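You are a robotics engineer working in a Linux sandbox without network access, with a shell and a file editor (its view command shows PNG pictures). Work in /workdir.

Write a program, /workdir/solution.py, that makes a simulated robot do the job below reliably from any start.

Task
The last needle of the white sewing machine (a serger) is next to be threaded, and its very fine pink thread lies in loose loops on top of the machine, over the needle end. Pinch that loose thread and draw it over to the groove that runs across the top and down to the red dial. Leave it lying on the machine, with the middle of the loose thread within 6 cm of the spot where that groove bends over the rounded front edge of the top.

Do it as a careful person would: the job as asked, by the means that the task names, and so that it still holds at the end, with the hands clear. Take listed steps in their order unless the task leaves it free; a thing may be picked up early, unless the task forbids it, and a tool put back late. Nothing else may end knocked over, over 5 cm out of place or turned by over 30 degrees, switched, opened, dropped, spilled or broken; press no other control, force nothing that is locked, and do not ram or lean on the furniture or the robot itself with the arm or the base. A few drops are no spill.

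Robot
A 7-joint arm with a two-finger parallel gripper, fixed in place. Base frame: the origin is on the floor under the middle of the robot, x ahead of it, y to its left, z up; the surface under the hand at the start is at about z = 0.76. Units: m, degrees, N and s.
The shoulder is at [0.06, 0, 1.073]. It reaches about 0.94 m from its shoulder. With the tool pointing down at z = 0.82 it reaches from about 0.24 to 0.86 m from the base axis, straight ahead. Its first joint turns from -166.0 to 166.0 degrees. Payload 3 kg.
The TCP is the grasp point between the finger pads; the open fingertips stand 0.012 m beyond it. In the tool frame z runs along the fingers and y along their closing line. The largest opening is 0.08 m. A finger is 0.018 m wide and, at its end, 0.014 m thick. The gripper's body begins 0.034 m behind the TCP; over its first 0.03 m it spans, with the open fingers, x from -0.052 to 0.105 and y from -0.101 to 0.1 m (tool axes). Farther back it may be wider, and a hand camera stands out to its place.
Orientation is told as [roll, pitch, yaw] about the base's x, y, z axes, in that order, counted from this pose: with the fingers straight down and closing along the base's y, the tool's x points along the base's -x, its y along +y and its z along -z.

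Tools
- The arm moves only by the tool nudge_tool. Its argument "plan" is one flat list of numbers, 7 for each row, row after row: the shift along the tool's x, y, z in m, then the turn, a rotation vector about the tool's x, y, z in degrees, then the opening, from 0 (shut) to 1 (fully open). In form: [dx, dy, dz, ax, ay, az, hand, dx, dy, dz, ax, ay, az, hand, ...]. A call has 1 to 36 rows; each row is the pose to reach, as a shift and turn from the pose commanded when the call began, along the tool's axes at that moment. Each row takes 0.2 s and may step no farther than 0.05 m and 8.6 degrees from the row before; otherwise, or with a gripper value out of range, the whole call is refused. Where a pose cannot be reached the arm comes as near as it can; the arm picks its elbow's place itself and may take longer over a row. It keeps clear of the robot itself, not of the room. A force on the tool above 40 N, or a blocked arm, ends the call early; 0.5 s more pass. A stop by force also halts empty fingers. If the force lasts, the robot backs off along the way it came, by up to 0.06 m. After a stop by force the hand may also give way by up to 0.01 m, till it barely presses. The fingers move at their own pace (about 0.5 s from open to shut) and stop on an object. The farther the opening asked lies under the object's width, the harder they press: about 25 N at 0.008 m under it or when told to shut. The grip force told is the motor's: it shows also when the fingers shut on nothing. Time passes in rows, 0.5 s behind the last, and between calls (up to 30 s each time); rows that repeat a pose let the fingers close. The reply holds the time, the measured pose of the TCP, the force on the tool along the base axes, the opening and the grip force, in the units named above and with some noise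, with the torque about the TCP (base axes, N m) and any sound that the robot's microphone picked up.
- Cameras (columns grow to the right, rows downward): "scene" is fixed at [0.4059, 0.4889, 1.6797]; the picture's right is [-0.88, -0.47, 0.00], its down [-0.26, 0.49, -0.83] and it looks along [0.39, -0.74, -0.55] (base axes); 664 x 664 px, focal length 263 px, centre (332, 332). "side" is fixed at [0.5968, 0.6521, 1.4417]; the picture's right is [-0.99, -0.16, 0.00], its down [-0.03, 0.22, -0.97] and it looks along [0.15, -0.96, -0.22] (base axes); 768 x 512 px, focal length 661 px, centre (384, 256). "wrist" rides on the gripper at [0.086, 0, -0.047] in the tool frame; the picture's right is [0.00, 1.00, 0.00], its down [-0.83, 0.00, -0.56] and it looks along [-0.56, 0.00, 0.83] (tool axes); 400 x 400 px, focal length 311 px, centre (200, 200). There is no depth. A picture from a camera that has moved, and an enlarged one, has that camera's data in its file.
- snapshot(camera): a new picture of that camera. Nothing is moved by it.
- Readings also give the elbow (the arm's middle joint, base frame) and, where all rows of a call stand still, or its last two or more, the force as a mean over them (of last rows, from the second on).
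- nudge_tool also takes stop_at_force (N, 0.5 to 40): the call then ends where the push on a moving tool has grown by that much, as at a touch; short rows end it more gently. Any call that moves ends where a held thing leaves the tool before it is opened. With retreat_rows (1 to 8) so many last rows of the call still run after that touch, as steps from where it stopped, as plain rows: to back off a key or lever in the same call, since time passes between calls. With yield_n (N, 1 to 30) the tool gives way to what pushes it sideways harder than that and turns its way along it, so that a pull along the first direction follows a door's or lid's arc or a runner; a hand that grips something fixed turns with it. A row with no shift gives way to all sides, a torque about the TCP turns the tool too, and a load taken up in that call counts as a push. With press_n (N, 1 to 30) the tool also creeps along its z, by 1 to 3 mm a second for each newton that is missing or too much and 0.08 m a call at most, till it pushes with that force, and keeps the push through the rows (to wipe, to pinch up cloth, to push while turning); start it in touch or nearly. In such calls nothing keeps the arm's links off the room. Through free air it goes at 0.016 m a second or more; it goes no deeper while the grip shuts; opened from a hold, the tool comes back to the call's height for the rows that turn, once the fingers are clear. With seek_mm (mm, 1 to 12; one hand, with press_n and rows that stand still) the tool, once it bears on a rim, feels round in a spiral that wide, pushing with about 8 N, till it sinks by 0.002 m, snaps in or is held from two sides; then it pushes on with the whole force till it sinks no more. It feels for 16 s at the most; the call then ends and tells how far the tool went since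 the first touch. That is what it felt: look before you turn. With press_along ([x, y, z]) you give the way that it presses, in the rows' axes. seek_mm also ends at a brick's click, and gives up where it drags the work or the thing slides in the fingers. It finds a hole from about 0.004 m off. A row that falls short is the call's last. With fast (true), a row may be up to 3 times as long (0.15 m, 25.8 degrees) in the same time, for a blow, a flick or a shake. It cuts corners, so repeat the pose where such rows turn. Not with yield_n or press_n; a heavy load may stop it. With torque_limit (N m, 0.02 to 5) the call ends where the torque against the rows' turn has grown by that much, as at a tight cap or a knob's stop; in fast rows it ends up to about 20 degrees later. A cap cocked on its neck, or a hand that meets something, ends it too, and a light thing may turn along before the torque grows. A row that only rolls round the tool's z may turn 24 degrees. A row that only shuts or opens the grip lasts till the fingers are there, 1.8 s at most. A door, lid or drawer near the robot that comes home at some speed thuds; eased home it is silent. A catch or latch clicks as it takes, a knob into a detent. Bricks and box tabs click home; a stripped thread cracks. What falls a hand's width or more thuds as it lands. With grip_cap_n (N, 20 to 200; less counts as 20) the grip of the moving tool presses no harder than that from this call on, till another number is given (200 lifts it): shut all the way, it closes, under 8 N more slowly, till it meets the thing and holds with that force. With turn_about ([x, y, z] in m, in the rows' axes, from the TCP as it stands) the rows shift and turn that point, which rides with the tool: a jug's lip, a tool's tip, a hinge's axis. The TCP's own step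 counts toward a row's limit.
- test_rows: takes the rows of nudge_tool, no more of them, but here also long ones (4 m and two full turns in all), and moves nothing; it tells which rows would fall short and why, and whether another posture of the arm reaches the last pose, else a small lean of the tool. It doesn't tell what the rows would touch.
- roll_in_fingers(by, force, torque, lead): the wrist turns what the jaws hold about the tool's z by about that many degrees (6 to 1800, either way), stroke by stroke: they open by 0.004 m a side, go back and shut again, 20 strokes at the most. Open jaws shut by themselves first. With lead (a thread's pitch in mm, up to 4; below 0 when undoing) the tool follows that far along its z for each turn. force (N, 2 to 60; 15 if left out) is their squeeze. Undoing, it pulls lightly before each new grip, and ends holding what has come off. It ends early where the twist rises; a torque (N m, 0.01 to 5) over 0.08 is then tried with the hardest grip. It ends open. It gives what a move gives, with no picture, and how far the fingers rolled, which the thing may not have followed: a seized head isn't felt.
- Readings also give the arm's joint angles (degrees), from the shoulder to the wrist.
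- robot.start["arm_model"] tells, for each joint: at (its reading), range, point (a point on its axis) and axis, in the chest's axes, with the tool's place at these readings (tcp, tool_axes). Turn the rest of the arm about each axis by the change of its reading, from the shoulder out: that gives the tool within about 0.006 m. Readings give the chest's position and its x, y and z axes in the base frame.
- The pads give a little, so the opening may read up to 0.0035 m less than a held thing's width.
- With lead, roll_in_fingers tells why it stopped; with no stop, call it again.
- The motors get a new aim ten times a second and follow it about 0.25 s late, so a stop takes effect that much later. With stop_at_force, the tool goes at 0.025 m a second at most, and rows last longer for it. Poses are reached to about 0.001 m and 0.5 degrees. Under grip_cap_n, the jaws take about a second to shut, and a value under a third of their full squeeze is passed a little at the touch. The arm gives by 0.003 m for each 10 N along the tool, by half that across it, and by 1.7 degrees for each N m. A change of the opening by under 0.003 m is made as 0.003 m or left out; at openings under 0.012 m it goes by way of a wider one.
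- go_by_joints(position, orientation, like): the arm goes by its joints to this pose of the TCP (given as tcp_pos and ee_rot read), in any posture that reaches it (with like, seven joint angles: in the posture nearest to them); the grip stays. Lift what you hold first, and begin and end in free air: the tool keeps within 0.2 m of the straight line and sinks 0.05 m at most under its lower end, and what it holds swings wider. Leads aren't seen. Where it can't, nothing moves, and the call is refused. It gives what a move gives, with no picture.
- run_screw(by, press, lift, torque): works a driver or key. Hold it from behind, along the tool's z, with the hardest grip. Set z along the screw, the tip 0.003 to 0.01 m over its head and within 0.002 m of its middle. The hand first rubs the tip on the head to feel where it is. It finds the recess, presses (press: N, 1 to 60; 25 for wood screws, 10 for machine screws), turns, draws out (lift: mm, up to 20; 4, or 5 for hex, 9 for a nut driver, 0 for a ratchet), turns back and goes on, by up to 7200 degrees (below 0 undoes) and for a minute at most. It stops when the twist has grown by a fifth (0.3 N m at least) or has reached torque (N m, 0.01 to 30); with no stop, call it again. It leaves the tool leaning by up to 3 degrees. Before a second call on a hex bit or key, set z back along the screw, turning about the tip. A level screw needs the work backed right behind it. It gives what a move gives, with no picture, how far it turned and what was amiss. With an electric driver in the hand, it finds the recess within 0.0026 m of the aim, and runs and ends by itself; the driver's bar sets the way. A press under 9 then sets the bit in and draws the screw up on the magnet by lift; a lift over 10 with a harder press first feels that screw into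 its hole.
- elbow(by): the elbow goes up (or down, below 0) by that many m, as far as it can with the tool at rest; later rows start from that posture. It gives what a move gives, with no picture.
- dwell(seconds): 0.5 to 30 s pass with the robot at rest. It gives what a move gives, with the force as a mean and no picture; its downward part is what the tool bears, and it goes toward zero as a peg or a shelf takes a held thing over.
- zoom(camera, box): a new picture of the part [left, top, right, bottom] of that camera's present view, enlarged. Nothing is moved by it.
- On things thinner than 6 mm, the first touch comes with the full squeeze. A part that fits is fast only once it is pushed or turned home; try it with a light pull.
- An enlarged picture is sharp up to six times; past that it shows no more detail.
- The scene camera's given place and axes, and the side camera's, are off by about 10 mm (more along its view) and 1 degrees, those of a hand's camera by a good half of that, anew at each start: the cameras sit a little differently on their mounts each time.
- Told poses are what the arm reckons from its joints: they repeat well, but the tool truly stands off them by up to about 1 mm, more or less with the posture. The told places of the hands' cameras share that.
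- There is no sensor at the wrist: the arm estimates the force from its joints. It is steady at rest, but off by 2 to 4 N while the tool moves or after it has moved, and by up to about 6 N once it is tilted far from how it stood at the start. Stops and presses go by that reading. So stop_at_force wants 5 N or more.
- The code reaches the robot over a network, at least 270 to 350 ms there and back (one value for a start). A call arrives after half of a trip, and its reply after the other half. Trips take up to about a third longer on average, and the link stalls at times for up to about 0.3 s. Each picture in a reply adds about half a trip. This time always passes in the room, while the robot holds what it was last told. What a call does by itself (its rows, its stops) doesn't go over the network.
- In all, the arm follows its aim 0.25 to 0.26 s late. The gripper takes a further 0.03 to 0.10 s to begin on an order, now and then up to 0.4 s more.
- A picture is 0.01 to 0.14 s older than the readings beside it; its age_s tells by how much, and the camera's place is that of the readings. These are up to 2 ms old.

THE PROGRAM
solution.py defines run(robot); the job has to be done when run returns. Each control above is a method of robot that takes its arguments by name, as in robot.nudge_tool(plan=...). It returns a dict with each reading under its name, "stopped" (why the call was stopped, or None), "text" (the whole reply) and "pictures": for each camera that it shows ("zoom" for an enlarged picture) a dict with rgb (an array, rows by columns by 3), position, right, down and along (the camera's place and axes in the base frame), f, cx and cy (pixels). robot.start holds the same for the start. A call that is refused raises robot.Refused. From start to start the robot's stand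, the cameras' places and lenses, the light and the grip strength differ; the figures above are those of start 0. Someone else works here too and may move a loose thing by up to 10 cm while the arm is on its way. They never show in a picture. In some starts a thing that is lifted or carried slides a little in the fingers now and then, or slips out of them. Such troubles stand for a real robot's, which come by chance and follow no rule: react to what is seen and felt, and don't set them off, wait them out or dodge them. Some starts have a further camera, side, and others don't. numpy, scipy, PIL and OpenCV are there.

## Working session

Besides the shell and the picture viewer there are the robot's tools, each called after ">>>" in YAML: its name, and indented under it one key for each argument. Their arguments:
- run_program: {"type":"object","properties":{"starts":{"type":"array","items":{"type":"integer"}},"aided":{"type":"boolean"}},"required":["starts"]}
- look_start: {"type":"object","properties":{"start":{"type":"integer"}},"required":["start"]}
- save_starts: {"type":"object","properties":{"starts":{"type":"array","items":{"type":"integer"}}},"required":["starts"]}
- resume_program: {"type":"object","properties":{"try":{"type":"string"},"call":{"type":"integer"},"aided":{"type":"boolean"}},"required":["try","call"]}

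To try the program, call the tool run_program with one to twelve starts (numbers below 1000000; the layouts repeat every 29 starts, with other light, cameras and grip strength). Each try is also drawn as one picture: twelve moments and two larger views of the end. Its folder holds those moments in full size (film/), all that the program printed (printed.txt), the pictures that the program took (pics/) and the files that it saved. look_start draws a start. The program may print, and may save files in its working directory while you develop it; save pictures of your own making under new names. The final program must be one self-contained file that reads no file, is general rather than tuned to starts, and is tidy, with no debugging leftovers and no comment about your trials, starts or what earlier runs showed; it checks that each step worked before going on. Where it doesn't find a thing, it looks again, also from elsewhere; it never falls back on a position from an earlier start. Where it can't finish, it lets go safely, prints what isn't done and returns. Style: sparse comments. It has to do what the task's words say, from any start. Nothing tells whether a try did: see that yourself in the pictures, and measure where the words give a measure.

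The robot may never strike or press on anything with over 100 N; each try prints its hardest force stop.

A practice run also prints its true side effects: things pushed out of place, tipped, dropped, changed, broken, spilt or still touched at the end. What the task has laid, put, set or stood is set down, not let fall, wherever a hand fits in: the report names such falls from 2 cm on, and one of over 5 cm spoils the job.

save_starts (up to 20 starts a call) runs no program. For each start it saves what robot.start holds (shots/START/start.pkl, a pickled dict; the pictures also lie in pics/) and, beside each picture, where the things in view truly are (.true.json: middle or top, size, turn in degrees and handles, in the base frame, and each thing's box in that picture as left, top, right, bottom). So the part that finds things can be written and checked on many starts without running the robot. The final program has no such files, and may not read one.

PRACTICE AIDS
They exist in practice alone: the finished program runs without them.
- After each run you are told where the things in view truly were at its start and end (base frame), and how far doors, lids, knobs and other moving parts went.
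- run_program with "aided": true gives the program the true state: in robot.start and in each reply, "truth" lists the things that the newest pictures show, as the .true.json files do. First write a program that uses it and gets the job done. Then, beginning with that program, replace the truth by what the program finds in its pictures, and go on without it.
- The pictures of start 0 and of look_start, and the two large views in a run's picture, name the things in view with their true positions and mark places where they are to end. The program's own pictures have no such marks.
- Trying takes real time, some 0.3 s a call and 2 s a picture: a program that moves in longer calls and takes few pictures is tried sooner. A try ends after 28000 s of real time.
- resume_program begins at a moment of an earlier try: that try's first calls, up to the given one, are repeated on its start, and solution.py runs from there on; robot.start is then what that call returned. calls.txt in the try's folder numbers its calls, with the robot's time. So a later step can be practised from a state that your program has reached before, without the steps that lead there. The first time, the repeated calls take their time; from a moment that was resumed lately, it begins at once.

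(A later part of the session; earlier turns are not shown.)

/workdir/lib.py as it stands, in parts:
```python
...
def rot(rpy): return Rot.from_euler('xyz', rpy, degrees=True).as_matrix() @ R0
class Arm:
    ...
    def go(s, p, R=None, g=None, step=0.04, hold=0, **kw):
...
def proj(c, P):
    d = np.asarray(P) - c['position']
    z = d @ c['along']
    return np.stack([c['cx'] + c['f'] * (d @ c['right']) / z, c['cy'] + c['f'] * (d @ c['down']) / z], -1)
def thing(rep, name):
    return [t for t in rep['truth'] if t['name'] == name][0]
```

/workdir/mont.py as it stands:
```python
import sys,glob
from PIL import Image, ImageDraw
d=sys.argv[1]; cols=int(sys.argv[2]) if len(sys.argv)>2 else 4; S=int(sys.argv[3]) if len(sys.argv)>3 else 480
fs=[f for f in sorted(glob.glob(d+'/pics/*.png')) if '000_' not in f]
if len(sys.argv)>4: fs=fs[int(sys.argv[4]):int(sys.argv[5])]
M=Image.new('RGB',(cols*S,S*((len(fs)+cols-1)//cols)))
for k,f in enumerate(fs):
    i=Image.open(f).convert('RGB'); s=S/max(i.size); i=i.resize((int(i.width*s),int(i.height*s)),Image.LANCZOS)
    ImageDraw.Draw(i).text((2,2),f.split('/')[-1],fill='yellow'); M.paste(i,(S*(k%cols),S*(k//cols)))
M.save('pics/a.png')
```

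View /workdir/pics/a.png

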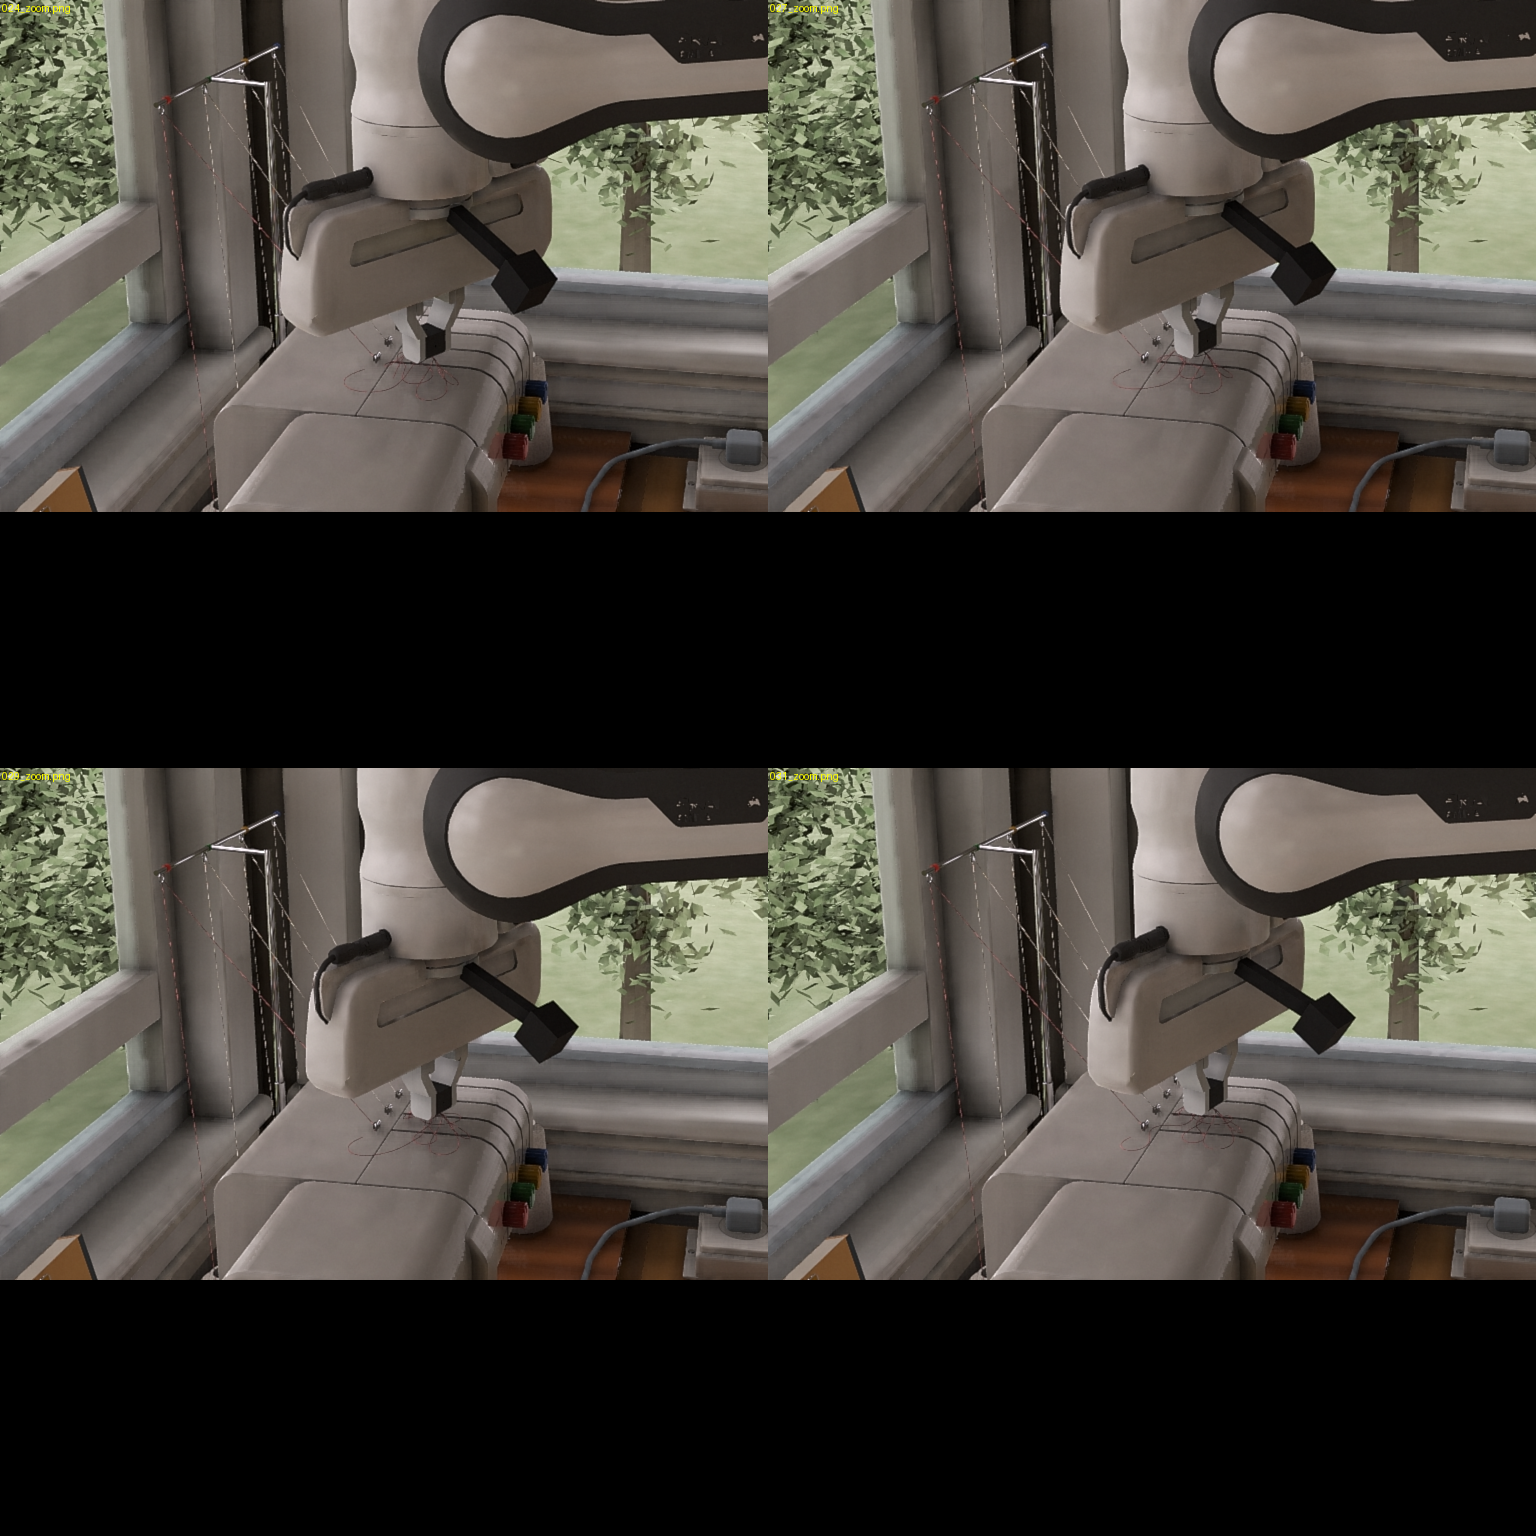

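```bash
cd /workdir; cat > e4.py <<'E'
def run(robot):
    a = Arm(robot)
    a.go([0.78, -0.03, 1.14], rot([0, 0, -60]), 0)
    a.go([0.8, -0.03, 1.099], step=0.02)
    r = a.go([0.80, -0.10, 1.099], rot([0, 0, -20]), step=0.01)
    print(r['text'])
    r = a.go([0.80, -0.12, 1.099], rot([0, 0, -10]), step=0.01)
    r = a.go([0.80, -0.08, 1.099], rot([0, 0, 0]), step=0.01)
    r = a.go([0.80, -0.12, 1.099], rot([0, 0, -20]), step=0.01)
    r = a.go([0.80, -0.07, 1.099], rot([0, 0, -20]), step=0.01)
    r = a.go([0.80, -0.10, 1.099], rot([0, 0, -45]), step=0.01)
    r = a.go([0.76, -0.10, 1.15], rot([0, 0, -45]), step=0.01)
E
cat lib.py e4.py > solution.py
```

```text
(no output)
```

>>> resume_program:
  try: "runs/005_start0"
  call: 1
  aided: true

```text
start 0: the program ran to its end; ended at 20 s after 9 calls; force stops 0; side effects: none; picture: runs/007_start0/film.png
truly, at the start (base frame, m): pink thread middle [0.817, 0.005, 1.075]; serger middle [0.846, -0.102, 1.005], turned -90.0 degrees
truly, at the end (base frame, m): pink thread middle [0.817, 0.005, 1.075]; serger middle [0.846, -0.102, 1.005], turned -90.0 degrees; green tension dial middle [0.741, -0.098, 1.026], turned to -0.0 degrees (shut -60.0, open 60.0); yellow tension dial middle [0.741, -0.125, 1.026], turned to -0.0 degrees (shut -60.0, open 60.0); red tension dial middle [0.741, -0.072, 1.026], turned to -0.0 degrees (shut -60.0, open 60.0); blue tension dial middle [0.741, -0.151, 1.026], turned to -0.0 degrees (shut -60.0, open 60.0); mast thread middle [0.912, -0.088, 1.158]; mast thread middle [0.912, -0.133, 1.158]; mast thread middle [0.912, -0.179, 1.158]; mast thread middle [0.912, -0.225, 1.158]; feed thread middle [0.973, -0.09, 1.066]; feed thread middle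 [0.976, -0.155, 1.066]; foot pressure dial middle [0.808, 0.107, 1.018], turned to -0.0 degrees (shut -60.0, open 60.0); feed thread middle [0.973, -0.22, 1.066]; looper air button middle [0.764, -0.135, 0.86], slid to -0.0 (shut 0.0, open 0.002); feed thread middle [0.976, -0.284, 1.066]
truly, parts that move: red tension dial turns from -60 (shut) to 60 (open) degrees: -0 at the start, -0 to -0 on the way, -0 at the end; green tension dial turns from -60 (shut) to 60 (open) degrees: -0 at the start, -0 to -0 on the way, -0 at the end; yellow tension dial turns from -60 (shut) to 60 (open) degrees: -0 at the start, -0 to -0 on the way, -0 at the end; blue tension dial turns from -60 (shut) to 60 (open) degrees: -0 at the start, -0 to -0 on the way, -0 at the end; needle air button slides from 0 (shut) to 3 (open) mm: -0 at the start, -0 to -0 on the way, -0 at the end; foot pressure dial turns from -60 (shut) to 60 (open) degrees: -0 at the start, -0 to -0 on the way, -0 at the end; stitch width dial turns from -60 (shut) to 60 (open) degrees: 0 at the start, 0 to 0 on the way, 0 at the end; presser foot slides from -1 (shut) to 5 (open) mm: -0 at the start, -0 to -0 on the way, -0 at the end
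go [ 0.78 -0.03  1.14] 5.0 [0.7803, -0.0294, 1.14] [0.1, 0.1, -60.0] F [0.8, -0.3, 0.0] op 0.0 19.7 None
go [ 0.8   -0.03   1.099] 6.5 [0.8005, -0.0296, 1.0989] [0.1, 0.1, -59.9] F [-0.7, -1.4, 1.9] op 0.0 19.6 None
go [ 0.8   -0.1    1.099] 9.2 [0.8004, -0.0999, 1.0986] [0.3, 0.1, -20.0] F [1.1, 0.2, 1.7] op 0.0 19.3 None
t: 9.2
tcp_pos: [0.8004, -0.0999, 1.0986]
ee_rot: [0.3, 0.1, -20.0]
force: [1.1, 0.2, 1.7]
moment: [0.28, 0.09, 0.02]
opening: 0.0
grasp_force: 19.3
joint angles: [-8.6, 41.0, 1.5, 54.0, -0.7, 85.0, 12.6]
elbow: [0.3269, -0.038, 1.2572]
joints allow a turn about the tool's z of: [110.0, -230.0]
chest position: [-0.0, -0.0001, 1.073]
chest axes: [[1.0, 0.0, 0.0], [0.0, 1.0, 0.0], [0.0, 0.0, 1.0]]
go [ 0.8   -0.12   1.099] 10.5 [0.8003, -0.1193, 1.098] [0.2, 0.1, -9.9] F [0.3, -1.4, 0.2] op 0.0 19.7 None
go [ 0.8   -0.08   1.099] 12.2 [0.8005, -0.0794, 1.0983] [0.0, 0.0, 0.0] F [0.9, -1.3, -0.6] op 0.0 19.5 None
go [ 0.8   -0.12   1.099] 13.8 [0.801, -0.1198, 1.0981] [0.1, 0.1, -20.2] F [-0.7, -0.5, 2.1] op 0.0 19.8 None
go [ 0.8   -0.07   1.099] 15.7 [0.8007, -0.0695, 1.0988] [0.0, 0.0, -20.0] F [-0.2, -2.2, 0.9] op 0.0 19.8 None
go [ 0.8   -0.1    1.099] 17.4 [0.8008, -0.1, 1.098] [0.1, 0.1, -45.0] F [0.8, -1.2, -0.9] op 0.0 19.7 None
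go [ 0.76 -0.1   1.15] 19.7 [0.7606, -0.0994, 1.1495] [0.1, 0.0, -44.9] F [-0.6, -0.9, 0.2] op 0.0 19.6 None
```

```bash
cd /workdir; cat runs/006_start0/calls.txt | tail -14 | tr '\n' ';'; cat > e5.py <<'E'
def run(robot):
    a = Arm(robot); a.g = 0
    def snaps():
        u, v = proj(robot.start['pictures'].get('side', SIDE), a.p - [0, 0, 0.02])
        robot.zoom(camera='side', box=[int(u - 36), int(v - 24), int(u + 36), int(v + 24)])
        robot.zoom(camera='wrist', box=[100, 200, 300, 400])
    SIDE = robot.snapshot(camera='side')['pictures']['side']
    snaps()
    for k in range(1, 7):
        r = a.go([0.80, -0.0912 - 0.0088 * k / 3, 1.099], rot([0, 0, -25 + 5 * k / 3]), step=0.01, hold=2)
        print(r['moment'], r['text'] if r['stopped'] else '')
        if k % 2 == 0 or r['stopped']: snaps()
E
cat lib.py e5.py > solution.py
```

```text
12 17.6 s zoom;13 20.2 s nudge_tool;14 21.7 s nudge_tool;15 23.2 s nudge_tool;16 24.7 s nudge_tool;17 26.2 s nudge_tool;18 27.7 s nudge_tool;19 28.1 s zoom;20 29.8 s nudge_tool;21 30.2 s zoom;22 31.9 s nudge_tool;23 32.3 s zoom;24 33.8 s nudge_tool;25 34.2 s zoom;
```

>>> resume_program:
  try: "runs/006_start0"
  call: 23
  aided: true

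```text
start 0: the program ran to its end; ended at 47 s after 15 calls; force stops 0; side effects: left thread is still touched; picture: runs/008_start0/film.png
truly, at the start (base frame, m): pink thread middle [0.817, 0.005, 1.075]; serger middle [0.846, -0.102, 1.005], turned -90.0 degrees
truly, at the end (base frame, m): pink thread middle [0.804, -0.095, 1.077]; serger middle [0.846, -0.102, 1.005], turned -90.0 degrees; green tension dial middle [0.741, -0.098, 1.026], turned to 0.0 degrees (shut -60.0, open 60.0); yellow tension dial middle [0.741, -0.125, 1.026], turned to 0.0 degrees (shut -60.0, open 60.0); red tension dial middle [0.741, -0.072, 1.026], turned to 0.0 degrees (shut -60.0, open 60.0); blue tension dial middle [0.741, -0.151, 1.026], turned to 0.0 degrees (shut -60.0, open 60.0); mast thread middle [0.912, -0.088, 1.158]; mast thread middle [0.912, -0.133, 1.158]; mast thread middle [0.912, -0.225, 1.158]; feed thread middle [0.973, -0.09, 1.066]; feed thread middle [0.976, -0.155, 1.066]; feed thread middle [0.973, -0.22, 1.066]; foot pressure dial middle [0.808, 0.107, 1.018], turned to 0.0 degrees (shut -60.0, open 60.0); looper air button middle [0.764, -0.135, 0.86], slid to -0.0 (shut 0.0, open 0.002); presser foot middle [0.789, 0.014, 0.887], slid to -0.0002 (shut -0.001, open 0.005); feed thread middle [0.976, -0.284, 1.066]
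truly, parts that move: red tension dial turns from -60 (shut) to 60 (open) degrees: 0 at the start, 0 to 0 on the way, 0 at the end; green tension dial turns from -60 (shut) to 60 (open) degrees: 0 at the start, 0 to 0 on the way, 0 at the end; yellow tension dial turns from -60 (shut) to 60 (open) degrees: 0 at the start, 0 to 0 on the way, 0 at the end; blue tension dial turns from -60 (shut) to 60 (open) degrees: 0 at the start, 0 to 0 on the way, 0 at the end; foot pressure dial turns from -60 (shut) to 60 (open) degrees: 0 at the start, 0 to 0 on the way, 0 at the end; front cover turns from 0 (shut) to 90 (open) degrees: 90 at the start, 90 to 90 on the way, 90 at the end; looper air button slides from 0 (shut) to 2 (open) mm: -0 at the start, -0 to -0 on the way, -0 at the end; presser foot slides from -1 (shut) to 5 (open) mm: -0.2 at the start, -0.2 to -0.2 on the way, -0.2 at the end
go [ 0.8    -0.0941  1.099 ] 35.6 [0.7998, -0.0942, 1.0992] [-0.1, 0.0, -23.4] F [0.5, -0.6, 0.6] op 0.0 20.1 None
[0.15, 0.09, 0.09] 
go [ 0.8    -0.0971  1.099 ] 37.1 [0.8001, -0.097, 1.0987] [-0.1, -0.1, -21.7] F [1.6, -0.4, 1.2] op 0.0 21.1 None
[0.22, 0.16, 0.13] 
go [ 0.8   -0.1    1.099] 39.7 [0.8, -0.1, 1.0988] [-0.1, -0.1, -20.2] F [2.1, -0.8, 1.2] op 0.0 21.5 None
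[0.17, 0.13, 0.16] 
go [ 0.8    -0.1029  1.099 ] 41.2 [0.8002, -0.103, 1.0985] [-0.1, -0.1, -18.3] F [1.1, -0.1, 1.8] op 0.0 21.6 None
[0.12, 0.07, 0.01] 
go [ 0.8    -0.1059  1.099 ] 43.7 [0.8, -0.1059, 1.0985] [-0.1, -0.1, -16.4] F [0.2, -0.7, 1.1] op 0.0 21.0 None
[0.27, -0.13, 0.22] 
go [ 0.8    -0.1088  1.099 ] 45.4 [0.7998, -0.1086, 1.0982] [-0.1, -0.1, -14.9] F [-1.6, -2.2, 1.3] op 0.0 21.4 None
[0.38, -0.09, 0.23]
```

```bash
cd /workdir; python3 mont.py runs/008_start0 4 480 1 9
```

```text
(no output)
```

View /workdir/pics/a.png

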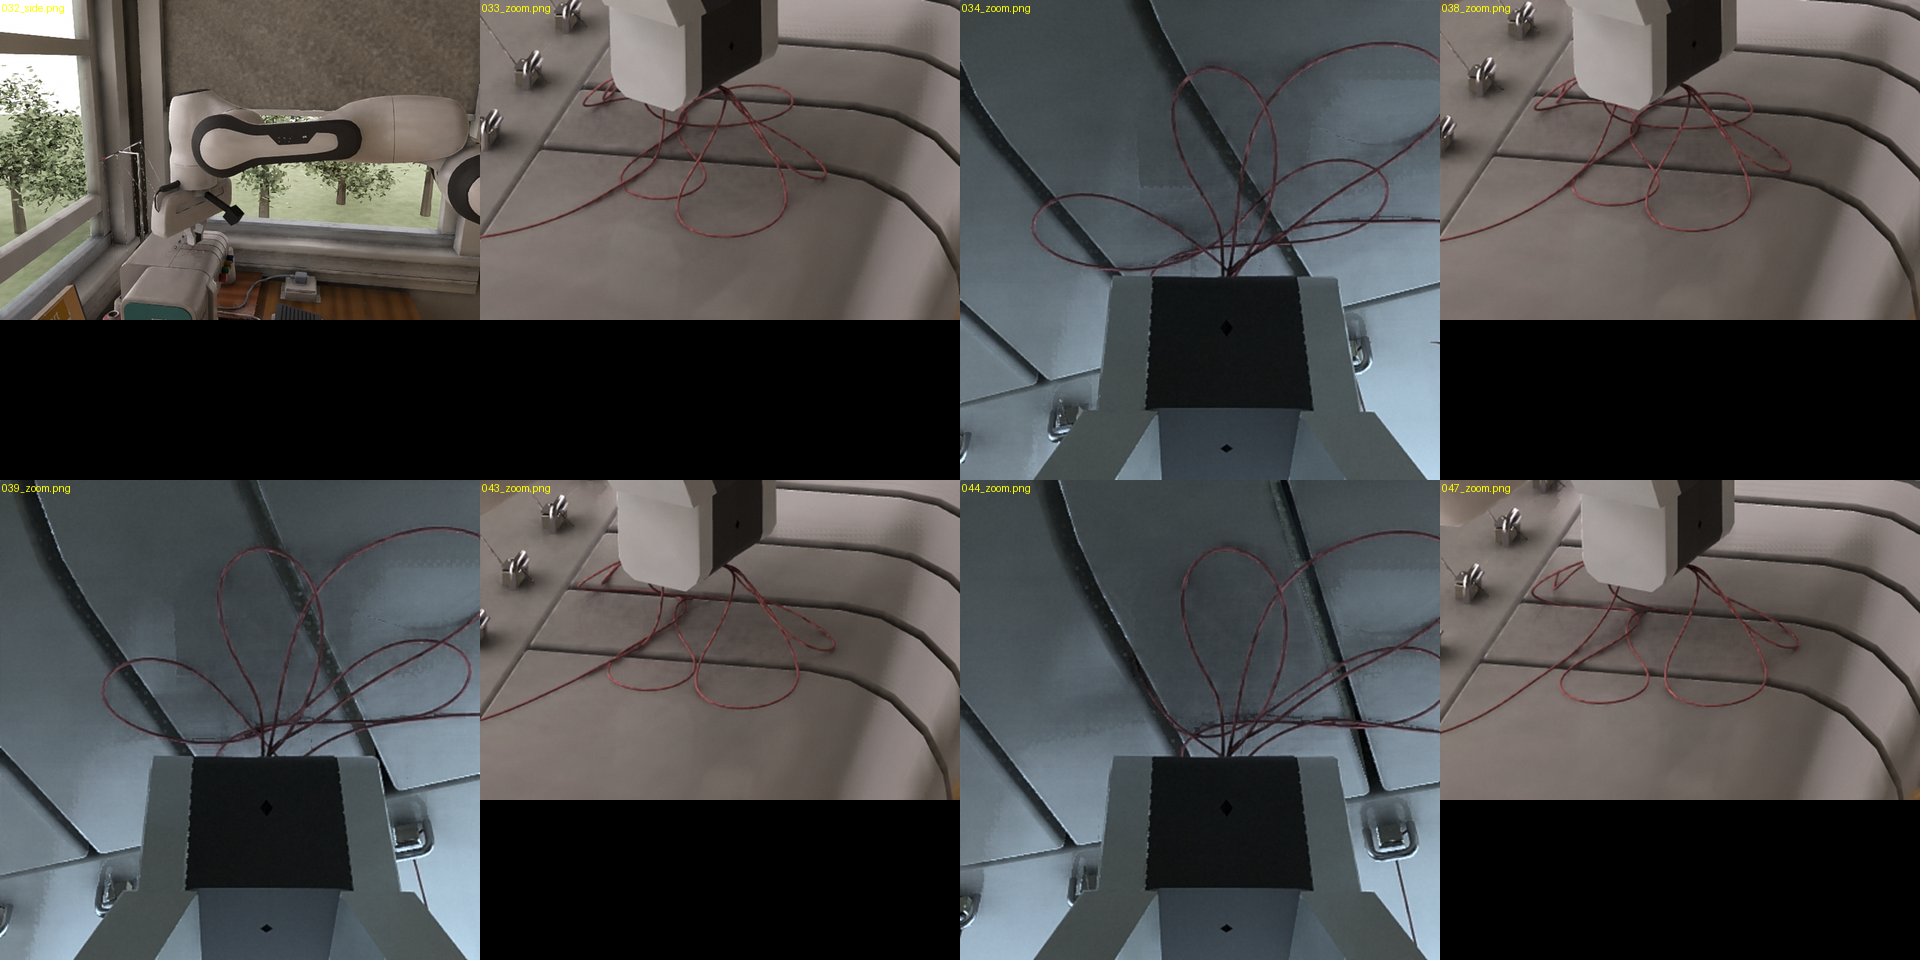

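```bash
cd /workdir; cat > e6.py <<'E'
def run(robot):
    a = Arm(robot)
    s = np.array(thing(robot.start, 'serger')['centre']) - [0.846, -0.102, 1.005]
    out = {}
    def snap(name, box=(0, 0, 400, 400), cam='wrist'):
        r = robot.zoom(camera=cam, box=list(box)); out[name] = r
        print('  ', name, [(np.round(t['centre'] - s, 3), t['top_z']) for t in r['truth'] if t['name'] == 'pink thread'])
    def tiles(name):
        c = out['far2']['pictures']['zoom']
        r = robot.snapshot(camera='wrist'); out[name] = r; c = r['pictures']['wrist']
        for k, y in enumerate((-0.075, 0.04)):
            u, v = proj(c, s + [0.81, y, 1.075])
            snap(f'{name}{k}', (int(u - 80), int(v - 80), int(u + 80), int(v + 80)))
    a.go(s + [0.62, -0.16, 1.26])
    snap('far1')
    view = s + [0.715, -0.02, 1.215]
    a.go(view, hold=1)
    snap('far2')
    tiles('top')
    R = rot([0, 0, -90])
    p = s + [0.812, 0.035, 1.087]
    a.go(p + [-0.03, 0, 0.06], R, 1)
    a.go(p + [0, 0, 0.015], step=0.02)
    snap('hover')
    a.go(p + [0, 0, -0.01], step=0.002, stop_at_force=5)
    a.go(a.p, g=0, hold=4, press_n=4)
    a.p = np.array(a.last['tcp_pos']); z = a.p[2] - s[2]
    snap('shut', (100, 200, 300, 400))
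    a.go(s + [0.808, 0.0, z + 0.028], step=0.006)
    snap('lift', (100, 200, 300, 400))
    a.go(s + [0.805, -0.065, z + 0.028], rot([0, 0, -45]), step=0.006)
    snap('carry', (100, 200, 300, 400))
    a.go(s + [0.798, -0.09, z + 0.008], rot([0, 0, -35]), step=0.004)
    snap('low', (100, 200, 300, 400))
    a.go(a.p, g=0.3, hold=2)
    a.go(a.p + [-0.01, 0, 0.05], step=0.01)
    a.go(view, rot([0, 0, 0]), 1, hold=1)
    tiles('end')
    pickle.dump(out, open('out.pkl', 'wb'))
E
cat lib.py e6.py > solution.py
```

```text
(no output)
```

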